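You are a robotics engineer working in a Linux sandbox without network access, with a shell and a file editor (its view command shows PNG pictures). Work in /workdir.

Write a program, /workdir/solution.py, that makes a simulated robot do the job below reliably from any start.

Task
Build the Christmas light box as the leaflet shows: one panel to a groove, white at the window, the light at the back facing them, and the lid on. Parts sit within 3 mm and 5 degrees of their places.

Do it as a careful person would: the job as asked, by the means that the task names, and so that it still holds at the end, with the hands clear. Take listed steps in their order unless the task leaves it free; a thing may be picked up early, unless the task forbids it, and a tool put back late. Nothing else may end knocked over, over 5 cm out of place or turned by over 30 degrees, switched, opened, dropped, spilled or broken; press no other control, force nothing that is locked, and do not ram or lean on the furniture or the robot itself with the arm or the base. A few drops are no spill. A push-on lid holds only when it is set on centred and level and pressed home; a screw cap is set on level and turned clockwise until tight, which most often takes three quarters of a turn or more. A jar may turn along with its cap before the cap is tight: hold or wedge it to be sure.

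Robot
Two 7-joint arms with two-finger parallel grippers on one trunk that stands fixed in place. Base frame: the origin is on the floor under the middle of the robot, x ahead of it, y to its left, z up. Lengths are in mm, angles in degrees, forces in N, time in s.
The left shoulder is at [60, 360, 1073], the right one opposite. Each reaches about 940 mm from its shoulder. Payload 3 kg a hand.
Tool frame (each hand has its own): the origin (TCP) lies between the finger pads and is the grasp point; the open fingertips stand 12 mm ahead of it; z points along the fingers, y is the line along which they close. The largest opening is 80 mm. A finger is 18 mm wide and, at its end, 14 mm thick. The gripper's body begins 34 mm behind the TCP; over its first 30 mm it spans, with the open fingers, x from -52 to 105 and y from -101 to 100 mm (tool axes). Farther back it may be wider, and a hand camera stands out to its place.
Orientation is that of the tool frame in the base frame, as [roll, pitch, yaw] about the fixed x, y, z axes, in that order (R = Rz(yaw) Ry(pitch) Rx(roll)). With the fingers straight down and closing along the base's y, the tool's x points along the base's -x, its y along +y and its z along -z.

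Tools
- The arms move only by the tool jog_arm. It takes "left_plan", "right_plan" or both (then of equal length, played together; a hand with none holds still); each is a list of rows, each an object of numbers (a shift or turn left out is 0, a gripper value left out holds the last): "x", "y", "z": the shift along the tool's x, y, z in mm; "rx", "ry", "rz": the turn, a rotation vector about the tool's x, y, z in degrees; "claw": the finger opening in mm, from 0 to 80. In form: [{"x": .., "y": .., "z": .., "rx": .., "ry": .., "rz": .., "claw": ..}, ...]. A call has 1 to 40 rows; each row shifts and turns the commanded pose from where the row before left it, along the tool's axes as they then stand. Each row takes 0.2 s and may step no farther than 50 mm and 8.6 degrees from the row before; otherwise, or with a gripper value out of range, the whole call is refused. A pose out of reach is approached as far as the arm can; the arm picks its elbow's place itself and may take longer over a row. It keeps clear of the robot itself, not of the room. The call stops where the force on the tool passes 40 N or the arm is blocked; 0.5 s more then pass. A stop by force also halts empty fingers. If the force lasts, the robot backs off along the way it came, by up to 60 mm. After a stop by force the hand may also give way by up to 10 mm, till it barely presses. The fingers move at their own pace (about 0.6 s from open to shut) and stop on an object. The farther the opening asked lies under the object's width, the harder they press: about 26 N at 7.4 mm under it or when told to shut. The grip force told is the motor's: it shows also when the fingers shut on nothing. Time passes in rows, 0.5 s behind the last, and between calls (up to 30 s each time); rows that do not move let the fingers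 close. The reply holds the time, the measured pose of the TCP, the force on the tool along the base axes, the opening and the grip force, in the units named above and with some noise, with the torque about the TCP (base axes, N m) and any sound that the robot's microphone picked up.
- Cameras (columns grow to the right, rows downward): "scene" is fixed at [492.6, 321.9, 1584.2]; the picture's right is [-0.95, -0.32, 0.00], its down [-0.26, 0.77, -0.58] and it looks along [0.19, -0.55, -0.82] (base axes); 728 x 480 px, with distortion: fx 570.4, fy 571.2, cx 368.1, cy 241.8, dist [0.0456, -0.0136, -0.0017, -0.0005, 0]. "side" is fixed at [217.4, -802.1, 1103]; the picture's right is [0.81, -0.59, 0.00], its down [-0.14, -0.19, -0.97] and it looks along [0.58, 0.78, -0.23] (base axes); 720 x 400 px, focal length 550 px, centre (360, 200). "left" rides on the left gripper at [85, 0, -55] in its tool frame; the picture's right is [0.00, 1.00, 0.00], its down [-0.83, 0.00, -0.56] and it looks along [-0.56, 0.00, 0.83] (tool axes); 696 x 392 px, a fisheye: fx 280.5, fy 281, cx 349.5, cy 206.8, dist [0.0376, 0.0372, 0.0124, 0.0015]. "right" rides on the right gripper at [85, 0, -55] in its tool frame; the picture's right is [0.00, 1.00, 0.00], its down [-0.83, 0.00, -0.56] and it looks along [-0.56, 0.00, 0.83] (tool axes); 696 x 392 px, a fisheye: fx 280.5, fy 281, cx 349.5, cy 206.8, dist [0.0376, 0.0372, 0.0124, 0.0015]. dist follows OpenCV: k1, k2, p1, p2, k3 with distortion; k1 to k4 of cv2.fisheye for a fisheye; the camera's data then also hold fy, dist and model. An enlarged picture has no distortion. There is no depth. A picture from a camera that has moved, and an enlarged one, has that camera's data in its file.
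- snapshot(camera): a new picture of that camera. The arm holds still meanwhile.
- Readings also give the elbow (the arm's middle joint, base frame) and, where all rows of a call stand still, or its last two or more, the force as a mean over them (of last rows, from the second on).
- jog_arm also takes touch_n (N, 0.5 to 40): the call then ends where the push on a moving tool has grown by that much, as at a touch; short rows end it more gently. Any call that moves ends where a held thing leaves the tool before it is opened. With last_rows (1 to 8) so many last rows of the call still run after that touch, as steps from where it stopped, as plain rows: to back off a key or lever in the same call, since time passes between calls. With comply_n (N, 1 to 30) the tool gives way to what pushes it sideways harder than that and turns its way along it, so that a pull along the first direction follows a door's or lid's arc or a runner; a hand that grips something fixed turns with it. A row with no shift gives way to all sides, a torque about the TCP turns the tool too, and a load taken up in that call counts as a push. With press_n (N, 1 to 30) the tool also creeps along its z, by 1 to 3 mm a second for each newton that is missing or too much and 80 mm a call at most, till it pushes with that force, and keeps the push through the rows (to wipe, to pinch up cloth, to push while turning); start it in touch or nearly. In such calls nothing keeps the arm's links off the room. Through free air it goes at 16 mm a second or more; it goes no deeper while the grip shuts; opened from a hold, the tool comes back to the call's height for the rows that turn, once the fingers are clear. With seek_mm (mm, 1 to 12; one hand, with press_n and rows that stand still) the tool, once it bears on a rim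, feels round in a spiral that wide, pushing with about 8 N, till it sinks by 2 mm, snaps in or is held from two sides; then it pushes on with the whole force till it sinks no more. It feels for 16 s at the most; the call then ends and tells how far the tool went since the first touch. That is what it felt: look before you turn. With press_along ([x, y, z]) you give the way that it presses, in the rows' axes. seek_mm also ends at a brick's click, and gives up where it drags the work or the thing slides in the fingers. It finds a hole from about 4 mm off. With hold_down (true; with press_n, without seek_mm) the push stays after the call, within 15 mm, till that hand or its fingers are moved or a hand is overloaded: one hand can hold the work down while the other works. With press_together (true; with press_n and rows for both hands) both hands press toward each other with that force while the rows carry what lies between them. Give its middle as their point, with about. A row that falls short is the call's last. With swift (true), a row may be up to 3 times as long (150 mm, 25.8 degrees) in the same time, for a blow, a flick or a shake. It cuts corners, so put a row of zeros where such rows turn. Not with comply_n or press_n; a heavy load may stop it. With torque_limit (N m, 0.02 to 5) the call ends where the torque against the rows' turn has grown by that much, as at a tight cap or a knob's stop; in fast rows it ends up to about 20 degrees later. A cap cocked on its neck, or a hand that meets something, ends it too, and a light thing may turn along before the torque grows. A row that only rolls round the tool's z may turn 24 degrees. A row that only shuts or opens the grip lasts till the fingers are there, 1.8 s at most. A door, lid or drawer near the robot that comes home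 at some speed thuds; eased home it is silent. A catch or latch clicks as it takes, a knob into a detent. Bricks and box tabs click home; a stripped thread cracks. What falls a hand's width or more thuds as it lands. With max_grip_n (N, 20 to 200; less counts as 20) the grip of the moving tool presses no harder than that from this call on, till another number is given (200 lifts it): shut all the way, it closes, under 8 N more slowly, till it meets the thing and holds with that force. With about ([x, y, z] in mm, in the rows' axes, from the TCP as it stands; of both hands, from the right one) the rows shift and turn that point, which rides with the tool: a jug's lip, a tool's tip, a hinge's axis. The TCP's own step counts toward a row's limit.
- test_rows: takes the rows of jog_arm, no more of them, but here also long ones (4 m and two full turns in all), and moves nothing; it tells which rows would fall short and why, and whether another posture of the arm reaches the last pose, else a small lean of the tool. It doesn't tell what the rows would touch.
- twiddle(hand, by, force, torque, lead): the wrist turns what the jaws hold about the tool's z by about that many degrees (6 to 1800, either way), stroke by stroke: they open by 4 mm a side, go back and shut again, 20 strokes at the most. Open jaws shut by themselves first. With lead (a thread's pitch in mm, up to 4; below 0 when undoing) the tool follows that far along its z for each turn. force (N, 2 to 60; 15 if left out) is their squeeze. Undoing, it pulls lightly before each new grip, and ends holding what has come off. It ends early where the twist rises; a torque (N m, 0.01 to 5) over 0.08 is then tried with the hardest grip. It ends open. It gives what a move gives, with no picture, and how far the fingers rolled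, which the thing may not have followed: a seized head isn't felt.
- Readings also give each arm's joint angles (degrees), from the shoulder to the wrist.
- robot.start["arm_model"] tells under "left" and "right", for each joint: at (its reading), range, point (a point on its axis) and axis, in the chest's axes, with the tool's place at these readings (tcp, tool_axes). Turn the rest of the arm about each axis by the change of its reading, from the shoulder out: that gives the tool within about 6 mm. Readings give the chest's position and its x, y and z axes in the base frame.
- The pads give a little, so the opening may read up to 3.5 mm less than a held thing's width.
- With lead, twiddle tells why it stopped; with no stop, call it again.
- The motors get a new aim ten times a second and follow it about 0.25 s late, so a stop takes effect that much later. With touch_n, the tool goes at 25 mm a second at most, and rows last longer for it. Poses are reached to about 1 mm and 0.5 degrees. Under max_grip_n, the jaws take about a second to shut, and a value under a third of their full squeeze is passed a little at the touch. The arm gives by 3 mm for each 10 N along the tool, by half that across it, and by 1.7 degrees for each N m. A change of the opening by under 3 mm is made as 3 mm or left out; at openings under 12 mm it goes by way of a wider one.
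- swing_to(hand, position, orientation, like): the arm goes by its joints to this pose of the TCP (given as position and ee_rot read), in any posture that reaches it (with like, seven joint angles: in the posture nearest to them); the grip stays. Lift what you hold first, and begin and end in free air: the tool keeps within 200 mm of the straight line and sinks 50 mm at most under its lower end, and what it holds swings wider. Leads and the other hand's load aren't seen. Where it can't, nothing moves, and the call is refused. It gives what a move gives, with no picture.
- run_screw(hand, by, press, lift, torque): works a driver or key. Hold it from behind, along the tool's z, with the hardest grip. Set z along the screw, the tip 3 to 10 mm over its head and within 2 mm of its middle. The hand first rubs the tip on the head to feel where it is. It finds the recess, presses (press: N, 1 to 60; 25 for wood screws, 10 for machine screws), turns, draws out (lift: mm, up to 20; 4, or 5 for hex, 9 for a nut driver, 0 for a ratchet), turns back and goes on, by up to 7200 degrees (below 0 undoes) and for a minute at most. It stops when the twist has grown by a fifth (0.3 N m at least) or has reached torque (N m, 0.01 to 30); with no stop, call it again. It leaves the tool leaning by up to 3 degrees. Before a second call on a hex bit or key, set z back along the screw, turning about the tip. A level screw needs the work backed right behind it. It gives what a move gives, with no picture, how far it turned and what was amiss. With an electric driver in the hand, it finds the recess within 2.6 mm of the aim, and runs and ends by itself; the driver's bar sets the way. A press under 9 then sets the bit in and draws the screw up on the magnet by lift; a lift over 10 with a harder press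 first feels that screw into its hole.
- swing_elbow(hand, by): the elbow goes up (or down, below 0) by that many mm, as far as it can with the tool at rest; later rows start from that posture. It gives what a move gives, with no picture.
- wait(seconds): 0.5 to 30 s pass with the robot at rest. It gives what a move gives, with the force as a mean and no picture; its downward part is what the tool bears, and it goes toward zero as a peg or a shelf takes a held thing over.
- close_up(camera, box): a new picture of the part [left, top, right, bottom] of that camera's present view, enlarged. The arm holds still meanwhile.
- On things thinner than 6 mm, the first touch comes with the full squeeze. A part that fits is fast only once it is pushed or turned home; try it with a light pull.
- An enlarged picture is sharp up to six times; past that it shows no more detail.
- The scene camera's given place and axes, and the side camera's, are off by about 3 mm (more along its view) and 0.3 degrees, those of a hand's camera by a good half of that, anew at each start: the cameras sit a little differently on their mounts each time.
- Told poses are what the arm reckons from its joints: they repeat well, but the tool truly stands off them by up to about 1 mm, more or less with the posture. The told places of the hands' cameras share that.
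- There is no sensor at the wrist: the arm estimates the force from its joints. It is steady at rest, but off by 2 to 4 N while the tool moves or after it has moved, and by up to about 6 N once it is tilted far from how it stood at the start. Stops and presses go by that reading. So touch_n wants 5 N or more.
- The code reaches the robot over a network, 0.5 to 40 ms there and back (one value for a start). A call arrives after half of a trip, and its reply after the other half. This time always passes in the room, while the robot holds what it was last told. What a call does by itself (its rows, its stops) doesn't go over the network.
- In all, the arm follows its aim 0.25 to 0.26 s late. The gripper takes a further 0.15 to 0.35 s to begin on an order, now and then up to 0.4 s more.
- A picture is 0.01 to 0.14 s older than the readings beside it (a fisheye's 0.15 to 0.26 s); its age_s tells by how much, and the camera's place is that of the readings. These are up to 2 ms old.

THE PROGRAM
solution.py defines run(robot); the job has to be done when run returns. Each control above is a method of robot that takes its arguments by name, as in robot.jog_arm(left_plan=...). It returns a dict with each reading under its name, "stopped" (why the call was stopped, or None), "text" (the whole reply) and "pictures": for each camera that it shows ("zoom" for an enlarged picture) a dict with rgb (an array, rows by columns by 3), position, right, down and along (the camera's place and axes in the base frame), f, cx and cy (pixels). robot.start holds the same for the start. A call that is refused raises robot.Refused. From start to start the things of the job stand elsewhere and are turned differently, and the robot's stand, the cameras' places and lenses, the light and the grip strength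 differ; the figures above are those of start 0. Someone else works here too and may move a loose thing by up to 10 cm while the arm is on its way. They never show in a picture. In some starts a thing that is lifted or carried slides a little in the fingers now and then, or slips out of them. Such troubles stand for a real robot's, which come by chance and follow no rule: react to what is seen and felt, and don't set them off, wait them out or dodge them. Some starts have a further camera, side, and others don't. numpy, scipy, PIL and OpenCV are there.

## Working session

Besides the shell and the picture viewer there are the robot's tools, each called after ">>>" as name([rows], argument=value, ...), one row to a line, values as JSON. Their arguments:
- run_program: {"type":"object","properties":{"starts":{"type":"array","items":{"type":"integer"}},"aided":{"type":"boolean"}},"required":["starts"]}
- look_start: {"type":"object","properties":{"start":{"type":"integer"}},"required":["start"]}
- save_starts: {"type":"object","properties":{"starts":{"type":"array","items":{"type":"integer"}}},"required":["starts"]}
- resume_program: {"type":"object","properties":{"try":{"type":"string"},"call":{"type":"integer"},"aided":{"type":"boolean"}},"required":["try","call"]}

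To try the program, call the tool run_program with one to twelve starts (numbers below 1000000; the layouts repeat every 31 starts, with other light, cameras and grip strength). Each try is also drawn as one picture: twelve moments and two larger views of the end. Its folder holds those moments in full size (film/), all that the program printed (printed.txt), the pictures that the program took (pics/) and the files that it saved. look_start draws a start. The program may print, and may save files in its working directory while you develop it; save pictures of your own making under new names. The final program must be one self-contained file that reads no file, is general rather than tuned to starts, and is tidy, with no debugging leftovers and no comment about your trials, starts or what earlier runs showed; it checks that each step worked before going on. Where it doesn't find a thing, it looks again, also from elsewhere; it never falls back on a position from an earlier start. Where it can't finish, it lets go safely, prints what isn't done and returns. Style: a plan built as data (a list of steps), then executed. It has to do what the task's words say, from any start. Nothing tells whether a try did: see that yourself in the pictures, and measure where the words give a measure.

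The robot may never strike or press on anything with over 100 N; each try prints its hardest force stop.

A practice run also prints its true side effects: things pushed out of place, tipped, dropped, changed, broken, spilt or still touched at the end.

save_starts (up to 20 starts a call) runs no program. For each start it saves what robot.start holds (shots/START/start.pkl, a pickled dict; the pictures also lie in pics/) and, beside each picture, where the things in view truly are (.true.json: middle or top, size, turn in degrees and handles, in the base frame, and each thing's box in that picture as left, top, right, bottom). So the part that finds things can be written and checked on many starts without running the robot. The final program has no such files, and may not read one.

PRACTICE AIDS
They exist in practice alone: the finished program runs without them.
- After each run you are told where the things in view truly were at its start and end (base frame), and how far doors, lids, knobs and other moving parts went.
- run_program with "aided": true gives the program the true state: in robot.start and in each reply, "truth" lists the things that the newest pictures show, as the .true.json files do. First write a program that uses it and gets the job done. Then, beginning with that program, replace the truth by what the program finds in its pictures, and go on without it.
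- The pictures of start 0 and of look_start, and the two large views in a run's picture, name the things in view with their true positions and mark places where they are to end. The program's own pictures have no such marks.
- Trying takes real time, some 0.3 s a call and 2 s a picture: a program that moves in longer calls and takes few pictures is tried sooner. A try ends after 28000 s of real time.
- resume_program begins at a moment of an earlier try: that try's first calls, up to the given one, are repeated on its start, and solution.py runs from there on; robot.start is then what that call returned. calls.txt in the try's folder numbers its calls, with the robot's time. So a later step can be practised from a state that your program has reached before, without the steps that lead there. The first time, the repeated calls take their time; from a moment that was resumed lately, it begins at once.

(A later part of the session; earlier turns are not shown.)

```bash
cd /workdir; sed -n 1,420p dev/full.py
```

```text
"""Builds the Christmas light box: eight panels into their grooves, then the lid.

Lengths are in mm, angles in degrees. A flat pose is (x, y, yaw) on the table. In a thing's
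own frame x runs along its width and y towards its back.
"""
from collections import namedtuple
from copy import copy
from itertools import product

import cv2
import numpy as np
from scipy.ndimage import gaussian_filter
from scipy.optimize import linear_sum_assignment
from scipy.spatial.transform import Rotation

# ---------------------------------------------------------------------------- the kit

TABLE_Z = 740.0
RIM_Z = 838.0
HALF_INSIDE = 62.5
PANEL_WIDTH, PANEL_HEIGHT = 124.0, 92.0
PANEL_TOP = 839.0                       # of a panel in its stand
LID_ON_Z = 841.0                        # the lid's top when it sits on the case
SLOTS = (-99.0, -33.0, 33.0, 99.0)      # along a stand
WORK_AREA = (730, -170), (240, 390)     # middle and half size of the table's part that is searched
FARTHEST_X = 880.0                      # the leaflet stands behind this

# A colour is (ln R/G, ln B/G), less that of the table.
WOOD, RED, PALE = (0.41, -0.15), (1.45, 0.28), (0.23, 0.11)

Panel = namedtuple("Panel", "name colour groove solid thickness chamfer", defaults=[False, 2.0, 4.0])
PANELS = [                              # the leaflet's order, from the window to the back
    Panel("white snowman", PALE, -45.2),
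    Panel("green fir", (-0.55, -0.33), -33.2),
    Panel("red cottage", (1.35, 0.20), -21.2),
    Panel("gold deer", (0.51, -0.95), -9.2),
    Panel("teal forest", (-0.70, 0.09), 2.8),
    Panel("purple mountain", (0.35, 0.48), 14.8),
    Panel("blue sky", (-0.20, 0.65), 26.8, True),
    Panel("light", PALE, 43.4, True, 10.0, 1.0),
]


def rectangle(width, depth):
    """The four sides of a rectangle about the origin."""
    corners = np.array([(1, 1), (-1, 1), (-1, -1), (1, -1)]) * (width / 2, depth / 2)
    return np.stack([corners, np.roll(corners, -1, 0)], 1)


def rib_lines():
    """The edges of the ribs' tops, which tell the case's front from its back."""
    lines = []
    for side in (-1, 1):
        root, tip = side * HALF_INSIDE, side * (HALF_INSIDE - 6)
        for panel in PANELS[:7]:
            near, far = panel.groove + 3.85, panel.groove + 8.15
            lines += [[(root, near), (tip, near)], [(tip, near), (tip, far)], [(tip, far), (root, far)]]
    return np.array(lines)


Shape = namedtuple("Shape", "size top lines colour skirt", defaults=[0])
RIM = Shape((133, 112), RIM_Z, np.vstack([rectangle(133, 112), rectangle(125, 104)]), WOOD)
CASE = RIM._replace(lines=np.vstack([RIM.lines, rib_lines()]))
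STAND = Shape((142, 240), 760.0, rectangle(142, 240), WOOD)
LID = Shape((141, 120), 754.0, rectangle(141, 120), RED, 14)

# ---------------------------------------------------------------------------- geometry


def turn(vector):
    return Rotation.from_rotvec(np.asarray(vector, float), degrees=True).as_matrix()


def turn_between(first, second):
    """The rotation vector, in the first frame's axes, that leads to the second."""
    return Rotation.from_matrix(first.T @ second).as_rotvec(degrees=True)


def down(yaw, tilt=0.0):
    """Axes with z downward and x towards yaw; tilt lowers the +x side."""
    return turn([0, 0, yaw]) @ np.diag([1.0, -1.0, -1.0]) @ turn([0, -tilt, 0])


def yaw_of(axes):
    return np.degrees(np.arctan2(axes[1, 0], axes[0, 0]))


def wrap(angle, period=360.0):
    return (angle + period / 2) % period - period / 2


def on(pose, x, y, z):
    """Points of a thing's own frame in the base frame; everything broadcasts."""
    c, s = np.cos(np.radians(pose[2])), np.sin(np.radians(pose[2]))
    return np.stack(np.broadcast_arrays(pose[0] + c * x - s * y, pose[1] + s * x + c * y, z), -1)


def along_lines(lines, spacing):
    """Evenly spread points on these lines, each with its line's direction."""
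    points, directions = [], []
    for start, end in lines:
        length = np.linalg.norm(end - start)
        count = max(1, round(length / spacing))
        points.append(start + np.outer((np.arange(count) + 0.5) / count, end - start))
        directions.append(np.tile((end - start) / length, (count, 1)))
    return np.vstack(points), np.vstack(directions)


# ---------------------------------------------------------------------------- seeing


class View:
    """A picture from the hand's camera, with the hand as it stood."""

    def __init__(self, picture, position, axes, opening):
        self.image = cv2.GaussianBlur(np.asarray(picture["rgb"], np.float32), (0, 0), 0.7)
        self.origin = np.array(picture["position"], float)
        self.frame = np.array([picture[k] for k in ("right", "down", "along")], float)
        self.focal = np.array([picture["f"], picture.get("fy", picture["f"])])
        self.centre = np.array([picture["cx"], picture["cy"]])
        self.fisheye = picture["dist"] if picture.get("model") == "fisheye" else None
        self.position, self.axes, self.opening = position, axes, opening
        self.clear = np.zeros(self.image.shape[:2], np.uint8)
        self.clear[4:-4, 4:-4] = 1
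        if self.fisheye is not None:
            self.clear &= cv2.circle(np.zeros_like(self.clear), self.centre.astype(int), 335, 1, -1)

    def cover(self, outline):
        """Marks the part of the picture that a held thing hides."""
        polygon = [self.project(outline).round().astype(np.int32)]
        cv2.fillPoly(self.clear, polygon, 0)
        cv2.polylines(self.clear, polygon, True, 0, 9)

    def project(self, points):
        ray = (points - self.origin) @ self.frame.T
        if self.fisheye is None:
            scale = 1 / np.maximum(ray[..., 2], 1e-3)
        else:
            radius = np.hypot(ray[..., 0], ray[..., 1]) + 1e-9
            angle = np.arctan2(radius, ray[..., 2])
            scale = angle * np.polyval([*self.fisheye[::-1], 1], angle ** 2) / radius
        return ray[..., :2] * scale[..., None] * self.focal + self.centre

    def shows(self, points):
        """Whether the points lie in the picture and are not behind the gripper."""
        pixels = np.clip(self.project(points), 0, np.array(self.clear.shape[::-1]) - 1).astype(int)
        inside = self.clear[pixels[..., 1], pixels[..., 0]] > 0
        eye = (self.origin - self.position) @ self.axes
        ray = (points - self.origin) @ self.axes
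        hit = eye + ray * ((10 - eye[0]) / np.minimum(ray[..., :1], -1e-6))    # on the fingers' flank
        finger = (hit[..., 2] < 16) & (np.abs(hit[..., 1]) < self.opening / 2 + 20 + np.maximum(0, -hit[..., 2]))
        return inside & ~finger & (hit[..., 2] > -26)

    def read(self, pixels):
        flat = pixels.reshape(-1, pixels.shape[-2], 2).astype(np.float32)
        colours = cv2.remap(self.image, flat, None, cv2.INTER_LINEAR, borderMode=cv2.BORDER_REPLICATE)
        return colours.reshape(*pixels.shape[:-1], 3)

    def colours(self, points):
        return self.read(self.project(points))


def chroma(colours):
    logs = np.log(colours + 2)
    return logs[..., ::2] - logs[..., 1:2]


def likeness(colours, table, colour, spread=0.12):
    """From 0 to 1: how well these pixels match one of the kit's colours."""
    miss = np.linalg.norm(chroma(colours) - table - colour, axis=-1)
    return np.exp(-0.5 * (miss / (spread + 0.15 * np.linalg.norm(colour))) ** 2)


def kinds(colours, table):
    """How far each pixel belongs to each of the panels rather than to wood, table or the others."""
    known = np.array([panel.colour for panel in PANELS[:7]] + [WOOD, (0, 0)])
    miss = np.linalg.norm((chroma(colours) - table)[..., None, :] - known, axis=-1)
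    weights = 1 / ((miss / (0.5 + np.linalg.norm(known, axis=1))) ** 4 + 1e-3)
    return (weights / weights.sum(-1, keepdims=True))[..., [0, 1, 2, 3, 4, 5, 6, 0]]


def level_grid(centre, half, step, z):
    xs, ys = (centre[i] + step * np.arange(-round(half[i] / step), round(half[i] / step) + 1) for i in (0, 1))
    return np.stack(np.broadcast_arrays(xs[:, None], ys, z), -1)


def table_colour(views, centre, half):
    """The chroma of the green table top in this light."""
    grid = level_grid(centre, half, 5, TABLE_Z)
    seen = np.vstack([chroma(view.colours(grid))[view.shows(grid)] for view in views])
    return np.median(seen[(seen[:, 0] < -0.08) & (seen[:, 0] > -0.45) & (seen[:, 1] < 0.05)], 0)


def table_front(views, table):
    """The x of the table's front edge."""
    grid = level_grid((600, WORK_AREA[0][1]), (150, 300), 3, TABLE_Z)
    green = np.max([likeness(view.colours(grid), table, (0, 0), 0.08) * view.shows(grid) for view in views], 0)
    return grid[np.argmax(green.mean(1) > 0.3), 0, 0]


def search(views, shape, centre, half, yaws, step, table=None):
    """Scores every place within half of centre by how well the shape's top edges fit the views.

    With the table's colour given, the shape's own colour counts as well. Returns the
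    best flat pose at each place, and its score.
    """
    reach = round((np.hypot(*shape.size) / 2 + 14) / step)
    grid = level_grid(centre, np.array(half) + reach * step, step, shape.top)
    field, count = np.zeros((*grid.shape[:2], 3), np.float32), np.zeros(grid.shape[:2], np.float32)
    for view in views:
        colours, shown = view.colours(grid), view.shows(grid)
        dx, dy = np.gradient(np.sqrt(colours), axis=(0, 1))
        doubled = np.stack([(dx * dx - dy * dy).sum(-1), 2 * (dx * dy).sum(-1)], -1)   # twice the edge's angle
        strength = np.linalg.norm(doubled, axis=-1, keepdims=True) + 1e-9
        field[..., :2] += doubled / (strength + 0.3 * np.sqrt(strength * step)) * shown[..., None]
        if table is not None:
            field[..., 2] += likeness(colours, table, shape.colour) * shown
        count += shown
    field /= np.maximum(count, (len(views) + 1) / 2)[..., None]

    points, directions = along_lines(shape.lines, step / 2)
    within, beyond = (along_lines(rectangle(*np.add(shape.size, more)), step / 2)[0] for more in (-6, 16))
    scores = []
    for yaw in yaws:
        kernel = np.zeros((2 * reach + 1, 2 * reach + 1, 3), np.float32)
        normal = 2 * (np.arctan2(directions[:, 1], directions[:, 0]) + np.radians(yaw + 90))
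        for channel, spots, weight in ((0, points, np.cos(normal)), (1, points, np.sin(normal)),
                                       (2, within, 0.7), (2, beyond, -0.7)):
            cells = np.round(on((0, 0, yaw), *spots.T, 0) / step).astype(int) + reach
            np.add.at(kernel, (cells[:, 0], cells[:, 1], channel), weight / len(spots))
        scores.append(cv2.matchTemplate(field, kernel, cv2.TM_CCORR))
    poses = grid[reach:-reach, reach:-reach].copy()
    poses[..., 2] = np.asarray(yaws)[np.argmax(scores, 0)]
    return poses.reshape(-1, 3), np.max(scores, 0).ravel()


def nearest_edges(view, points, directions, reach):
    """For each point of an outline, the picture's strongest edge across it within reach pixels.

    Returns the pixels found, the outline's normals there and a weight from 0 to 1.
    """
    pixels = view.project(points)
    tangents = view.project(points + 0.1 * directions) - pixels
    tangents /= np.linalg.norm(tangents, axis=-1, keepdims=True) + 1e-12
    normals = tangents[:, ::-1] * (1, -1)
    offsets = np.arange(-reach - 1, reach + 1.1, 0.5)
    across = pixels[:, None] + offsets[:, None] * normals[:, None]
    profile = sum(view.read(across + shift * tangents[:, None]) for shift in (-1, 0, 1)) / 3
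    slope = np.linalg.norm(profile[:, 2:] - profile[:, :-2], axis=-1)
    before, peak, after = slope[:, :-2], slope[:, 1:-1], slope[:, 2:]
    merit = peak * (peak >= before) * (peak >= after) * np.exp(-(offsets[2:-2] / reach) ** 2)
    best = (np.arange(len(points)), merit.argmax(1))
    bend = np.maximum(2 * peak - before - after, 1e-6)[best]
    offset = offsets[2:-2][best[1]] + 0.25 * np.clip((after - before)[best] / bend, -1, 1)
    weight = np.clip((peak[best] - 2) / 4, 0, 1) * (merit[best] > 0)
    return pixels + offset[:, None] * normals, normals, weight


def adjust(misses, weight, values, guess, doubt):
    """Robust least squares: brings misses(values), in pixels, to zero near the guess."""
    for scale in (2.0, 1.0, 0.6, 0.6):
        miss = misses(values)
        slopes = np.stack([(misses(values + 1e-3 * unit) - miss) / 1e-3 for unit in np.diag(doubt)], 1)
        weighted = slopes.T * weight / (1 + (miss / scale) ** 2)
        values = values - doubt * np.linalg.solve(weighted @ slopes + np.eye(len(values)),
                                                  weighted @ miss + (values - guess) / doubt)
    return values


# A flat pose, the top's height, its rise in degrees along x and y, and the share of the edges that fit.
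Sighting = namedtuple("Sighting", "pose z slant share")


def fit_top(views, shape, pose, z, play=0.3, reaches=(4, 3, 2, 2), slant=(0, 0)):
    """Fits the shape's top edges to the views; the top may be off level by about play degrees.

    Where a view looks at a skirt from outside, the skirt's lower edge stands in for the upper.
    """
    spots, directions = along_lines(shape.lines, 2.0)
    outward = on((0, 0, pose[2] - 90), *directions.T, 0)
    drops = [shape.skirt * (((view.origin - on(pose, *spots.T, z)) * outward).sum(1) > 0) for view in views]
    guess, values = np.array([*pose, z, 0, 0], float), np.array([*pose, z, *slant], float)
    doubt = np.array([5, 5, 3, 4, play, play])

    def place(v):
        rise = np.radians(v[4:])
        return [on(v, *(spots + drop[:, None] * rise).T, v[3] + spots @ rise - drop) for drop in drops]

    for reach in reaches:
        lines = on((0, 0, values[2]), *directions.T, 0)
        found = [nearest_edges(view, points, lines, reach) for view, points in zip(views, place(values))]
        shown = np.concatenate([view.shows(points) for view, points in zip(views, place(values))])
        weight = np.concatenate([edges[2] for edges in found]) * shown

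        def misses(v):
            return np.concatenate([((view.project(points) - pixels) * normals).sum(1)
                                   for view, points, (pixels, normals, _) in zip(views, place(v), found)])

        values = adjust(misses, weight, values, guess, doubt)
    share = (weight * (np.abs(misses(values)) < 0.8)).sum() / max(shown.sum(), 0.3 * len(shown))
    return Sighting(values[:3], values[3], values[4:], share)


def track(view, shape, pose, table, half=10, swing=4):
    """Finds the shape near where it was last seen. The camera's mount is not exact, so three heights are tried."""
    sightings = []
    for z in shape.top + np.array([-3, 0, 3]):
        poses, scores = search([view], shape._replace(top=z), pose, (half, half),
                               pose[2] + np.arange(-swing, swing + 0.1), 0.7, table)
        sightings.append(fit_top([view], shape, poses[scores.argmax()], z))
    return max(sightings, key=lambda sighting: sighting.share)


def find(views, shape, table, count=1):
    """Up to count things of this shape anywhere in the work area, as flat poses."""
    poses, scores = search(views, shape, *WORK_AREA, np.arange(-180, 0, 2), 2, table)
    found = []
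    while len(found) < count and scores.max() > 0.55:
        pose = poses[scores.argmax()]
        found.append(fit_top(views, shape, pose, shape.top).pose)
        scores[np.linalg.norm(poses[:, :2] - pose[:2], axis=1) < min(shape.size)] = 0
    return found


def face_front(view, rim):
    """Turns a sighting of the rim so that its front is the window's side, as the ribs show; or None."""
    ribs = RIM._replace(top=rim.z, lines=rib_lines())
    poses = [rim.pose, rim.pose + (0, 0, 180)]
    scores = [search([view], ribs, pose, (0.5, 0.5), [pose[2]], 0.5)[1].max() for pose in poses]
    return rim._replace(pose=poses[np.argmax(scores)]) if np.ptp(scores) > 0.2 else None


def slot_contents(views, stand, slot, table):
    """For each panel, how much of its colour stands in this slot."""
    face = on(stand, np.arange(-60, 61, 3)[:, None], slot, np.arange(764, PANEL_TOP, 3)).reshape(-1, 3)
    normal = on((0, 0, stand[2]), 0, 1, 0)
    frontal = [view.shows(face) * ((face - view.origin) @ normal / ((face - view.origin) ** 2).sum(1)) ** 2
               for view in views]
    colours = np.vstack([view.colours(face) for view in views])
    return np.average(kinds(colours, table), 0, np.concatenate(frontal) + 1e-15)


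def edge_brightness(views, stand, slot):
    """The brightness of the darkest line along the top of what stands in this slot."""
    tops = on(stand, np.arange(-55, 56, 3), slot + np.arange(-6, 7)[:, None], PANEL_TOP)
    return min(np.median(np.concatenate([view.colours(top)[view.shows(top)] for view in views])) for top in tops)


def groove_filling(view, case, panel, table):
    """How much of the groove's length shows the panel's top edge, level with the rim."""
    strips = on(case.pose, np.arange(-54, 55, 2), panel.groove + np.arange(-3, 3.1, 0.5)[:, None], case.z - 1)
    return kinds(view.colours(strips), table)[..., PANELS.index(panel)].mean(1).max()


def box_outline(view, centre, axes, size):
    """The edges that bound a box in this view, as lines in the box's own frame."""
    corners = np.array([(x, y, z) for x in (-.5, .5) for y in (-.5, .5) for z in (-.5, .5)]) * size
    pixels = view.project(centre + corners @ axes.T).astype(np.float32)
    hull = corners[cv2.convexHull(pixels, returnPoints=False).ravel()]
    return np.stack([hull, np.roll(hull, -1, 0)], 1)


def strip_end(view, end, inner, across):
    """The first sharp change of colour on the way out from inner past the strip's end.

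    Where, off the expected place, the strip only gets brighter and goes on, a shadow ends.
    Returns the pixel, the way's direction and whether there is such a change.
    """
    tip, root, left, right = view.project(np.array([end, inner, end - across / 2, end + across / 2]))
    way = (tip - root) / np.linalg.norm(tip - root)
    offsets = np.arange(-150, 110, 0.7)
    path = tip + offsets[:, None] * way
    half = np.linalg.norm(right - left) / 2
    lanes = np.array([-half - 5, *np.linspace(-0.5, 0.5, 5) * half, half + 5])
    colours = view.read(path + lanes[:, None, None] * way[::-1] * (1, -1)) + 6
    middle = colours[1:-1].mean(0)
    brightness = np.linalg.norm(middle, axis=1)
    hue, shade = middle / brightness[:, None], np.log(brightness)
    ridge = np.linalg.norm(middle - colours[::6], axis=-1).min(0) / brightness
    at = np.arange(15, len(path) - 15)
    rise = shade[at + 3] - shade[at - 3]
    goes_on = np.clip((ridge[at + 7] + ridge[at + 11] + ridge[at + 15]) / 0.3, 0, 1)
    shadow = goes_on * (rise > 0) * (np.abs(offsets[at]) > 6)
    sharp = np.clip(np.sign(rise) * (1.5 * rise - (shade[at + 9] - shade[at - 9]) / 2), 0, np.abs(rise))
    tint = np.maximum(np.linalg.norm(hue[at + 3] - hue[at - 3], axis=1) - 0.15 * rise * shadow, 0)
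    change = np.hypot(tint, 0.5 * sharp * (1 - shadow))
    change /= max(0.05, 4 * np.median(change[:100])) * (1 + (offsets[at] / 60) ** 2)
    change *= np.minimum(ridge[at - 7], ridge[at - 15]) > 0.04      # only a strip that is seen can end,
    change *= ~np.maximum.accumulate((ridge[at - 7] < 0.04) & (offsets[at] > 0))    # and none that has faded out
    first = np.argmax(change > 1)
    peak = first + change[first:first + 7].argmax()
    return path[at[peak]], way, change[peak] > 1


# The middle of a held thing's top, and its axes, in the hand's frame.
Hold = namedtuple("Hold", "top axes")


def fit_held_panel(view, end_views, panel, gripped, last):
    """Fits the outline of the held panel, which the hand's camera sees edge-on as a strip.

    gripped is the hold that the hand took, last the one that was last seen. The strip's sides
    give the panel's place across; its ends, the far top corner and the near foot, tell how the
    panel lies between the pads. Returns the hold now, and the share of the sides that fits.
    """
    top, axes = view.position + view.axes @ gripped.top, view.axes @ gripped.axes
    slid, turned_by = (last.top - gripped.top) @ gripped.axes, turn_between(gripped.axes, last.axes)
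    size = np.array([PANEL_WIDTH, panel.thickness, PANEL_HEIGHT])
    doubt = np.array([1.5, 2, 4, 1, 2, 1, 0.03, 0.3])      # shift, turn, thickness (share), blur (pixels)
    ends = np.array([(-0.5, 0, -0.5), (0.5, 0, 0.5 - panel.chamfer / PANEL_HEIGHT)]) * size
    corner = np.array([0.5, 0, -0.5]) * size

    def pose(v):
        turned = axes @ turn(v[3:6])
        return top + axes @ v[:3] + turned[:, 2] * size[2] / 2, turned

    def place(v, spots):
        middle, turned = pose(v)
        return middle + spots * (1, 1 + v[6], 1) @ turned.T
```

```bash
cd /workdir; sed -n 420,860p dev/full.py
```

```text
    def sides(v):
        lines = box_outline(view, *pose(v), size)
        spots, directions = along_lines(lines[lines[:, 0, 1] == lines[:, 1, 1]], 0.25)
        rows = view.project(place(v, spots))[:, 1] // 2
        keep = (np.diff(rows, prepend=0) != 0) & (np.linalg.norm(spots[:, None] - ends, axis=2).min(1) > 12)
        return spots[keep], directions[keep]

    def contrast(v):
        pixels = view.project(place(v, sides(v)[0]))
        return np.minimum(np.linalg.norm(view.read(pixels + (1, 0)) - view.read(pixels - (1, 0)), axis=1), 25).mean()

    values = max((np.array([slid[0], y, slid[2] + z, lean, turned_by[1], 0, 0, 0]) for y in np.arange(-3.6, 3.7, 0.2)
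                  for z in (-3, 0, 3, 7) for lean in (-0.5, 0, 0.5)), key=contrast)
    values[2] = slid[2]
    for reach in (5, 4, 3, 2, 2):
        spots, directions = sides(values)
        pixels, normals, weight = nearest_edges(view, place(values, spots), directions @ pose(values)[1].T, reach)
        tips = [strip_end(close, *place(values, np.array([end, corner])), axes[:, 1] * panel.thickness)
                for close, end in zip(end_views, ends)]

        def misses(v):
            beside = ((view.project(place(v, spots)) - pixels) * normals).sum(1)
            beyond = [(close.project(end) - tip[0]) @ tip[1]
                      for close, end, tip in zip(end_views, place(v, ends), tips)]
            return np.append(beside + v[7] * np.sign(normals[:, 0] * spots[:, 1]), np.divide(beyond, 50))

        trust = [400 * (tip[2] and reach < 5) for tip in tips]
        values = adjust(misses, np.append(0.1 * weight, trust), values, np.zeros(8), doubt)
    view.cover(place(values, box_outline(view, *pose(values), size)[:, 0]))
    share = np.mean(weight * (np.abs(misses(values)[:len(spots)]) < 1))
    return Hold(gripped.top + gripped.axes @ values[:3], gripped.axes @ turn(values[3:6])), share


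def far_corner(hold):
    """The held panel's top corner that lies away from the camera, in the hand's frame."""
    return hold.top - hold.axes[:, 0] * PANEL_WIDTH / 2


def far_end_shift(view, panel, hold):
    """By how many mm the held panel's far top corner is off the place where the hold has it."""
    end, axes = view.position + view.axes @ far_corner(hold), view.axes @ hold.axes
    pixel, way, found = strip_end(view, end, end + axes[:, 0] * PANEL_WIDTH, axes[:, 1] * panel.thickness)
    return found * abs((view.project(end) - pixel) @ way) * ((end - view.origin) @ view.frame[2]) / view.focal[0]


def fit_lid(view, pose, z, table):
    """Fits the lid, which may be off level: first to the border of what is red, then to the picture's own edges."""
    red = copy(view)
    red.image = np.dstack([cv2.GaussianBlur(np.float32(100 * likeness(view.image, table, RED)), (0, 0), 1.5)] * 3)
    starts = [Sighting(pose, z, (0, 0), 0)]
    starts += [fit_top([red], LID, pose, z - sag, 2, (24, 16, 8, 4)) for sag in (0, 4, 8)]
    return max((fit_top([view], LID, start.pose, start.z, 2, (3, 2, 2), start.slant) for start in starts),
               key=lambda sighting: sighting.share)


def colour_cloud(views, panel, table, grid):
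    """For each point in space, how far the views agree that it has the panel's colour."""
    total, count = np.zeros(grid.shape[:-1]), np.zeros(grid.shape[:-1])
    for view in views:
        marked, shown = copy(view), view.shows(grid)
        marked.image = np.float32(kinds(view.image, table)[..., [PANELS.index(panel)] * 3])
        total += marked.colours(grid)[..., 0] * shown
        count += shown
    return (total / np.maximum(count, len(views) / 2)) ** 2


def locate_panel(views, panel, table, near, upright):
    """Finds a loose panel in any attitude near this place; upright are its axes as last known.

    Random poses are improved step by step until the panel's border has its colour and the
    surroundings have not. Returns its top, its axes and how clearly it shows, from 0 to 1;
    its foot and one side may be hidden.
    """
    step, counts, random = 2.5, (140, 140, 84), np.random.default_rng(0)
    origin = np.append(near[:2] - step * counts[0] / 2, TABLE_Z - 10)
    grid = origin + step * np.moveaxis(np.indices(counts), 0, -1)
    cloud = colour_cloud(views, panel, table, grid)
    rings = np.array([rectangle(PANEL_WIDTH + more, PANEL_HEIGHT + more) for more in (-8, 8, -34)])
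    spots = np.insert(np.linspace(rings[..., 0, :], rings[..., 1, :], 12, axis=2), 1, 0, axis=-1)

    def contrasts(field, middles, frames):
        """Across the foot, a side, the top and the other side; and across the top of the window."""
        cells = (middles[:, None] + spots.reshape(-1, 3) @ frames.transpose(0, 2, 1) - origin) / step + 0.5
        cells = np.clip(cells, 0, np.array(counts) - 1).astype(int)
        border, outside, inside = field[tuple(cells.T)].reshape(*spots.shape[:3], -1).mean(2)
        return np.vstack([border - outside, border[2] - inside[2] * (not panel.solid)])

    def merit(field, middles, frames):
        likely = (np.linalg.norm((middles - near)[:, :2], axis=1) < 130) & (middles[:, 0] < FARTHEST_X)
        likely &= (middles[:, 2] > origin[2]) & (middles[:, 2] < RIM_Z + 0.6 * PANEL_HEIGHT)
        return contrasts(field, middles, frames).mean(0) * likely

    frames = upright @ turn(random.normal(size=(30000, 3)) * random.choice((20, 90), (30000, 1)))
    anchors = random.choice(grid.reshape(-1, 3), len(frames), p=cloud.ravel() ** 2 / (cloud ** 2).sum())
    middles = anchors - np.einsum("nij,nj->ni", frames, random.choice(spots[0].reshape(-1, 3), len(frames)))
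    for blur, keep, rounds in ((1.5, 1500, 40), (1.2, 400, 60), (0.8, 60, 300), (0.6, 10, 300)):
        field = gaussian_filter(cloud, blur)
        merits = merit(field, middles, frames)
        middles, frames, merits = (values[merits.argsort()[-keep:]] for values in (middles, frames, merits))
        for _ in range(rounds):
            shifts, twists = 3 * blur * random.random((keep, 1)) * random.normal(size=(2, keep, 3))
            tried = middles + shifts, frames @ turn(twists)
            gain = merit(field, *tried) - merits
            middles[gain > 0], frames[gain > 0] = tried[0][gain > 0], tried[1][gain > 0]
            merits += np.maximum(gain, 0)
    middle = middles[merits.argmax()]
    twins = frames[merits.argmax()] * np.array([(1, 1, 1), (-1, -1, 1), (-1, 1, -1), (1, -1, -1)])[:, None]
    liking = merit(field, np.tile(middle, (4, 1)), twins) + 0.05 * (twins * upright).sum((1, 2))
    axes = twins[liking.argmax()]
    return middle - axes[:, 2] * PANEL_HEIGHT / 2, axes, np.sort(contrasts(field, middle[None], axes[None])[1:, 0])[1]


# ---------------------------------------------------------------------------- the arms

SHOULDER = np.array([60.0, -360.0, 1073.0])     # of the right arm, which does the work
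TOUCH = 8                                       # N; a push that ends a careful move


class Setback(Exception):
    """A step did not work out. It is tried again after a fresh look at the table."""


def spare_reach(position, axes):
    """How much farther the right arm could still stretch in this pose."""
    wrist = position - 207 * axes[:, 2] - SHOULDER
    ahead = wrist @ axes[:, 2]
    return 719.4 - np.hypot(np.sqrt(wrist @ wrist - ahead ** 2) - 88, ahead)


def wrist_yaw(position, axes):
    """The hand's yaw, counted on from the middle of the gap in the last joint's range; and that middle."""
    gap = np.degrees(np.arctan2(*(position - SHOULDER)[1::-1])) + 45
    return gap + (yaw_of(axes) - gap) % 360, gap


def reaches(position, axes, spare):
    yaw, gap = wrist_yaw(position, axes)
    return spare_reach(position, axes) >= spare and abs(yaw - gap - 180) <= 158 - spare / 2


def within_reach(position, axes, spare=10):
    """The pose, drawn towards the shoulder where the arm is too short for it."""
    back = (SHOULDER - position) * (1, 1, 0)
    return position + back / np.linalg.norm(back) * max(0, spare - spare_reach(position, axes)), axes


class Arm:
    def __init__(self, robot, side):
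        self.robot, self.side = robot, side
        self.read(robot.start)

    def read(self, reply):
        self.position = np.array(reply[f"{self.side}_position"], float)
        self.axes = Rotation.from_euler("xyz", reply[f"{self.side}_ee_rot"], degrees=True).as_matrix()
        self.opening = reply[f"{self.side}_width"]

    def jog(self, rows, **options):
        """Plays the rows; returns why they were stopped, or None."""
        for first in range(0, len(rows), 40):
            try:
                reply = self.robot.jog_arm(**{f"{self.side}_plan": rows[first:first + 40]}, **options)
            except self.robot.Refused as refusal:
                raise Setback(f"a move was refused ({refusal})") from refusal
            self.read(reply)
            if reply["stopped"]:
                return reply["stopped"]
        return None

    def rows(self, way, step, swing):
        """Rows through these poses, of at most step mm and swing degrees each."""
        rows, position, axes = [], self.position, self.axes
        for goal, goal_axes in way:
            shift, twist = goal - position, turn_between(axes, goal_axes)
            count = int(max(np.linalg.norm(shift) / step, np.linalg.norm(twist) / swing)) + 1
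            for done in range(count):
                row = np.append(shift @ axes @ turn(twist * done / count), twist) / count
                rows.append(dict(zip(("x", "y", "z", "rx", "ry", "rz"), row.tolist())))
            position, axes = goal, goal_axes
        return rows

    def move(self, *way, step=40, swing=8, claw=None, **options):
        rows = self.rows(way, step, swing) + [{"x": 0}]
        if claw is not None:
            rows[0]["claw"] = claw
        stop = self.jog(rows, **options)
        if stop:
            raise Setback(stop)
        if np.linalg.norm(self.position - way[-1][0]) > 6:
            raise Setback("the hand did not get to its place")

    def feel(self, *way, step=4, swing=2, force=TOUCH):
        """Moves slowly until the hand meets something; tells whether it did."""
        return bool(self.jog(self.rows(way, step, swing), touch_n=force))

    def travel(self, position, axes, height, step=40, claw=None):
        """Rises to height, crosses over, turning the way round that the wrist allows, and comes down."""
        ends = [(self.position, self.axes), (position, axes)]
        marks = np.array([[*place[:2], max(place[2], height), wrist_yaw(place, frame)[0],
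                           *turn_between(down(yaw_of(frame)), frame)] for place, frame in ends])
        change = marks[1] - marks[0]
        count = int(max(np.linalg.norm(change[:3]) / (step - 2), np.linalg.norm(change[3:]) / 7.5)) + 1
        way = [(mark[:3], down(mark[3]) @ turn(mark[4:])) for mark in np.linspace(*marks, count + 1)]
        self.move(*(within_reach(*pose, 4) for pose in way), (position, axes), step=step, claw=claw)

    def rise(self, height, **options):
        self.move(within_reach(np.append(self.position[:2], max(height, self.position[2])), self.axes, 1), **options)

    def holding(self, top, axes):
        """The hold on a thing that is now at this place, with these axes."""
        return Hold((top - self.position) @ self.axes, self.axes.T @ axes)

    def grip(self, opening):
        self.jog([{"claw": opening}])

    def look(self, box=None):
        """A picture from the hand's camera; with a box, that part of it enlarged."""
        if box is None:
            picture = self.robot.snapshot(camera=self.side)["pictures"][self.side]
        else:
            picture = self.robot.close_up(camera=self.side, box=box)["pictures"]["zoom"]
        return View(picture, self.position, self.axes, self.opening)


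# ---------------------------------------------------------------------------- poses of the hand

TILT = 10                   # of the hand on a panel: gains reach and shows the camera the panel's near edge
ROLL = 4                    # of a panel on its way in, so that one corner enters first
PANEL_GRIP_Z = 830.0
KNOB_GRIP_Z = 770.0         # the fingertips stay off the lid's top
KNOB_WIDTH, KNOB_TOP = 21.0, 779.0
CLEAR_Z = 900.0             # the empty hand passes over everything at this height
CARRY_Z = 950.0             # and a held panel at this
RELEASE_Z = 854.0           # the fingertips stay just over the rim and the other panels
STRIP_BOX = [150, 0, 546, 392]      # the part of the picture with the held panel and the case
END_BOXES = [265, 330, 435, 392], [265, 0, 435, 150]        # with the panel's far top corner, and its near foot

# Where the hand takes a thing: x, y, z and yaw in the thing's frame, the hand's tilt, the width between the fingers.
Grip = namedtuple("Grip", "x y z yaw tilt width")
CASE_GRIPS = [Grip(x, y, 832, yaw + flip, 0, width) for flip in (0, 180)
              for x, y, yaw, width in [(0, -54, 0, 4), (0, 54, 0, 4), (-61.5, -3, 90, 10), (61.5, -3, 90, 10)]]


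def panel_grip(panel, slot):
    return Grip(0, slot, PANEL_GRIP_Z, 0, TILT, panel.thickness)


def panel_hold(along=0, tilt=TILT):
    """The hold on a panel's top edge, so far along from its middle."""
    axes = turn([0, tilt, 0])
    return Hold(axes @ (-along, 0, PANEL_GRIP_Z - PANEL_TOP), axes)


RETRIEVAL_HOLDS = [panel_hold(), panel_hold(0, -10), *(panel_hold(along, along) for along in (30, -30, 50, -50))]


def hand_on(pose, grip, above=0):
    return on(pose, grip.x, grip.y, grip.z + above), down(pose[2] + grip.yaw, grip.tilt)


def hand_holding(hold, top, axes):
    """The hand's pose that brings the held thing's top to this place, with these axes."""
    hand = axes @ hold.axes.T
    return top - hand @ hold.top, hand


def over_groove(case, rim, groove, hold, inset, height, roll):
    """The hand's pose with the panel's near bottom corner inset from the wall and at height over the rim."""
    axes = down(case[2], roll)
    corner = on(case, HALF_INSIDE - inset, groove, rim + height)
    return hand_holding(hold, corner - axes @ (PANEL_WIDTH / 2, 0, PANEL_HEIGHT), axes)


def case_in_reach(case, panels, spare):
    """Whether these panels and the lid can be put in place with the case standing so."""
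    poses = [over_groove(case, RIM_Z, panel.groove, panel_hold(), 0, height, roll)
             for panel in panels[:1] + panels[-1:] for height, roll in ((18, ROLL), (-70, 0))]
    return all(reaches(*pose, spare) for pose in poses + [(on(case, 0, 0, CLEAR_Z), down(180))])


def panels_in_reach(stand, grips, spare):
    return all(reaches(*hand_on(stand, grip, above), spare) for grip in grips for above in (0, CARRY_Z - grip.z))


def hand_points(opening):
    """Points all over the fingers and the front of the gripper's body, in the hand's frame."""
    fingers = [(x, side * y, z) for x, side, z in product((-9, 0, 9), (-1, 1), range(-32, 13, 4))
               for y in opening / 2 + np.linspace(0, 14 + max(0, -z), 9)]
    return np.array(fingers + list(product(range(-52, 106, 6), range(-101, 102, 6), range(-34, -95, -20))))


def plan_retrieval(panel, loose, slot, blocks):
    """A hold and an opening with which the hand can take a loose panel and stand it in its slot; or None.

    loose and slot are the panel's top and axes in the two places. The hand keeps off the
    blocks, each a footprint and the height of its top.
    """
    def free(position, axes, opening):
        points = position + hand_points(opening) @ axes.T
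        hits = [(np.abs((points - (*pose[:2], 0)) @ down(pose[2]))[:, :2] < np.add(size, 4) / 2).all(1)
                & (points[:, 2] < height + 2) for (pose, size), height in blocks]
        return axes[2, 2] < -0.5 and reaches(position, axes, 4) and not np.any(hits)

    for room, hold in product((26, 12), RETRIEVAL_HOLDS):
        if all(free(*hand_holding(hold, *place), panel.thickness + room) for place in (loose, slot)):
            return hold, panel.thickness + room
    return None


def part(pose, x, y, *size):
    """The footprint, a flat pose and a size, of a rectangle at this place in a thing's own frame."""
    return (*on(pose, x, y, 0)[:2], pose[2]), size


def clearance(first, second):
    """How far apart two footprints are at least. A pose's three values may be arrays."""
    gaps = []
    for (pose, size), (other, extent) in ((first, second), (second, first)):
        offset = np.abs(on((0, 0, -pose[2]), other[0] - pose[0], other[1] - pose[1], 0))
        c, s = (np.abs(function(np.radians(other[2] - pose[2]))) for function in (np.cos, np.sin))
        gaps += [offset[..., i] - (size[i] + c * extent[i] + s * extent[1 - i]) / 2 for i in (0, 1)]
    return np.max(gaps, 0)


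def ways_to_slide(thing, others, turns, front):
    """The straight ways over the table that are open to the thing, each a row of poses; the shortest come first.

    The thing keeps off the others, stays well behind the table's front edge and comes no
    nearer to the leaflet.
    """
    pose, size = thing.footprint
    shifts = np.array(list(product(range(-180, 1, 5), range(-90, 91, 5), turns)))
    ways = np.linspace([pose], pose + shifts[np.linalg.norm(shifts * (1, 1.3, 1.5), axis=1).argsort()], 7, axis=1)
    back = on(ways.T[..., None], *rectangle(*size)[:, 0].T, 0)[..., 0].max(-1)
    free = (back <= back[0] + 4) & (ways.T[0] >= min(pose[0], front + min(size) / 4))
    for other in others:
        gaps = clearance((ways.T, size), other.footprint)
        free &= gaps >= np.minimum(5, gaps[0] - 1)
    return ways[free.all(0)]


# ---------------------------------------------------------------------------- the job

PARKED = (430.0, 540.0, 1100.0)         # the left hand, out of the way
WITHDRAWN = (500.0, -370.0, 1080.0)     # the right hand, when all is done
OUTLOOKS = [((640, -380, 1080), -18), ((640, -170, 1080), -18), ((620, 30, 1080), -18),      # place and tilt
            ((720, 20, 1060), 0), ((750, -170, 1060), 0), ((750, -380, 1060), 0)]
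OTHER_OUTLOOKS = [(0, 0, 0), (-30, 45, 20), (20, -45, 0), (-60, 0, 40)]                     # shifts of them
SEARCH_OUTLOOKS = [((-110, 0), 180, -22), ((-40, -130), 180, 0), ((40, 0), 180, 20),         # round a lost panel:
                   ((-40, 130), 180, 0), ((0, 0), 270, 0)]                                  # shift, yaw and tilt
SEARCH_Z = 1005.0

# A panel's way into its groove, as inset, height and roll: the near corner goes in and slides up to
# the wall; the far corner follows; the panel comes level.
INSET = 2.2
ENTRY = [[(INSET, -3, ROLL), (0, -6.5, ROLL)], [(0, -15, ROLL)], [(-0.6, -17, 0), (0.5, -24, 0)]]


class Thing:
    """Something on the table, as it was last seen."""

    def __init__(self, name, shape):
        self.name, self.shape = name, shape
        self.pose, self.z = None, shape.top
        self.home = None                # where it stood before the robot slid it

    @property
    def footprint(self):
        return self.pose, self.shape.size

    def found_at(self, pose):
        """Takes a pose whose yaw is known but for a half turn."""
        yaw = -90 if self.pose is None else self.pose[2]
        self.pose, self.z = np.append(pose[:2], yaw + wrap(pose[2] - yaw, 180)), self.shape.top


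class Job:
    def __init__(self, robot):
        self.arm, self.left = Arm(robot, "right"), Arm(robot, "left")
        self.case, self.lid = Thing("case", CASE), Thing("lid", LID)
        self.stands = [Thing("right stand", STAND), Thing("left stand", STAND)]
        self.table = self.front = None  # the table's colour and its front edge
        self.slots = {}                 # the stand and the grip for each panel that is not in the case yet
        self.held = None                # the panel or lid in the hand
        self.gripped = None             # how it was taken
        self.hold = None                # and how it was last seen to be held
        self.doubted = None             # a hold that seemed to change on the panel's way in
        self.astray = None              # the top and axes, as last known, of the part that is being moved
        self.aside = 0.0                # how far to the side the hand's camera shows what is midway between the pads
        self.cover = None               # the lid's flat pose while it lies on the case
        self.surveys = 0

    # -- finding things

    def park_left_hand(self):
        if self.left.position[1] < PARKED[1] - 90:
            self.left.rise(PARKED[2])
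            self.left.move((np.array(PARKED), down(180)))

    def survey(self):
        """Looks over the whole table, each time from somewhat different places."""
        shift = np.array(OTHER_OUTLOOKS[self.surveys % len(OTHER_OUTLOOKS)], float)
        self.surveys += 1
        views = []
        for place, tilt in OUTLOOKS:
            self.arm.travel(place + shift, down(180, tilt), 1040, claw=None if self.held else 80)
            views.append(self.arm.look())
        self.table = table_colour(views, *WORK_AREA)
        self.front = table_front(views, self.table)
        if self.astray and not self.slots:
            raised = [LID._replace(top=LID_ON_Z + rise) for rise in (0, 6, 11)]
            self.cover = next((pose for shape in raised for pose in find(views, shape, self.table)), None)
        wanted = [(STAND, self.stands)] + ([(RIM, [self.case]), (LID, [self.lid])] if self.cover is None else [])
        for shape, things in wanted:
            poses = sorted(find(views, shape, self.table, len(things)), key=lambda pose: pose[1])
            if len(poses) == len(things):
                for thing, pose in zip(things, poses):
                    thing.found_at(pose)
            elif things[0].pose is None:        # a fallen panel may hide a thing; the close look before each use tells
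                raise Setback(f"the {' or '.join(thing.name for thing in things)} is not to be seen")
        return views

    def find_parts(self):
        views = self.survey()
        places = list(product(self.stands, SLOTS))
        merits = np.array([slot_contents(views, stand.pose, slot, self.table) for stand, slot in places]).T
        if merits.max(1).min() < 0.04:
            raise Setback("a panel is not to be seen")
        brightness = np.array([edge_brightness(views, stand.pose, slot) for stand, slot in places])
        merits[-1] *= np.median(brightness) / brightness        # of the two pale ones, the light has dark edges
        for panel, place in zip(PANELS, linear_sum_assignment(merits, maximize=True)[1]):
            self.slots[panel] = places[place][0], panel_grip(panel, places[place][1])

    def sight(self, thing, half=10, view=None):
        """Brings the thing's pose up to date from a close view."""
        view = view or self.arm.look()
        x, z = along_lines(rectangle(PANEL_WIDTH, PANEL_TOP - STAND.top), 15)[0].T
        for stand, grip in self.slots.values():
            if stand is thing:
                view.cover(on(stand.pose, x, grip.y, z + (PANEL_TOP + STAND.top) / 2))
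        sighting = track(view, thing.shape, thing.pose, self.table, half)
```

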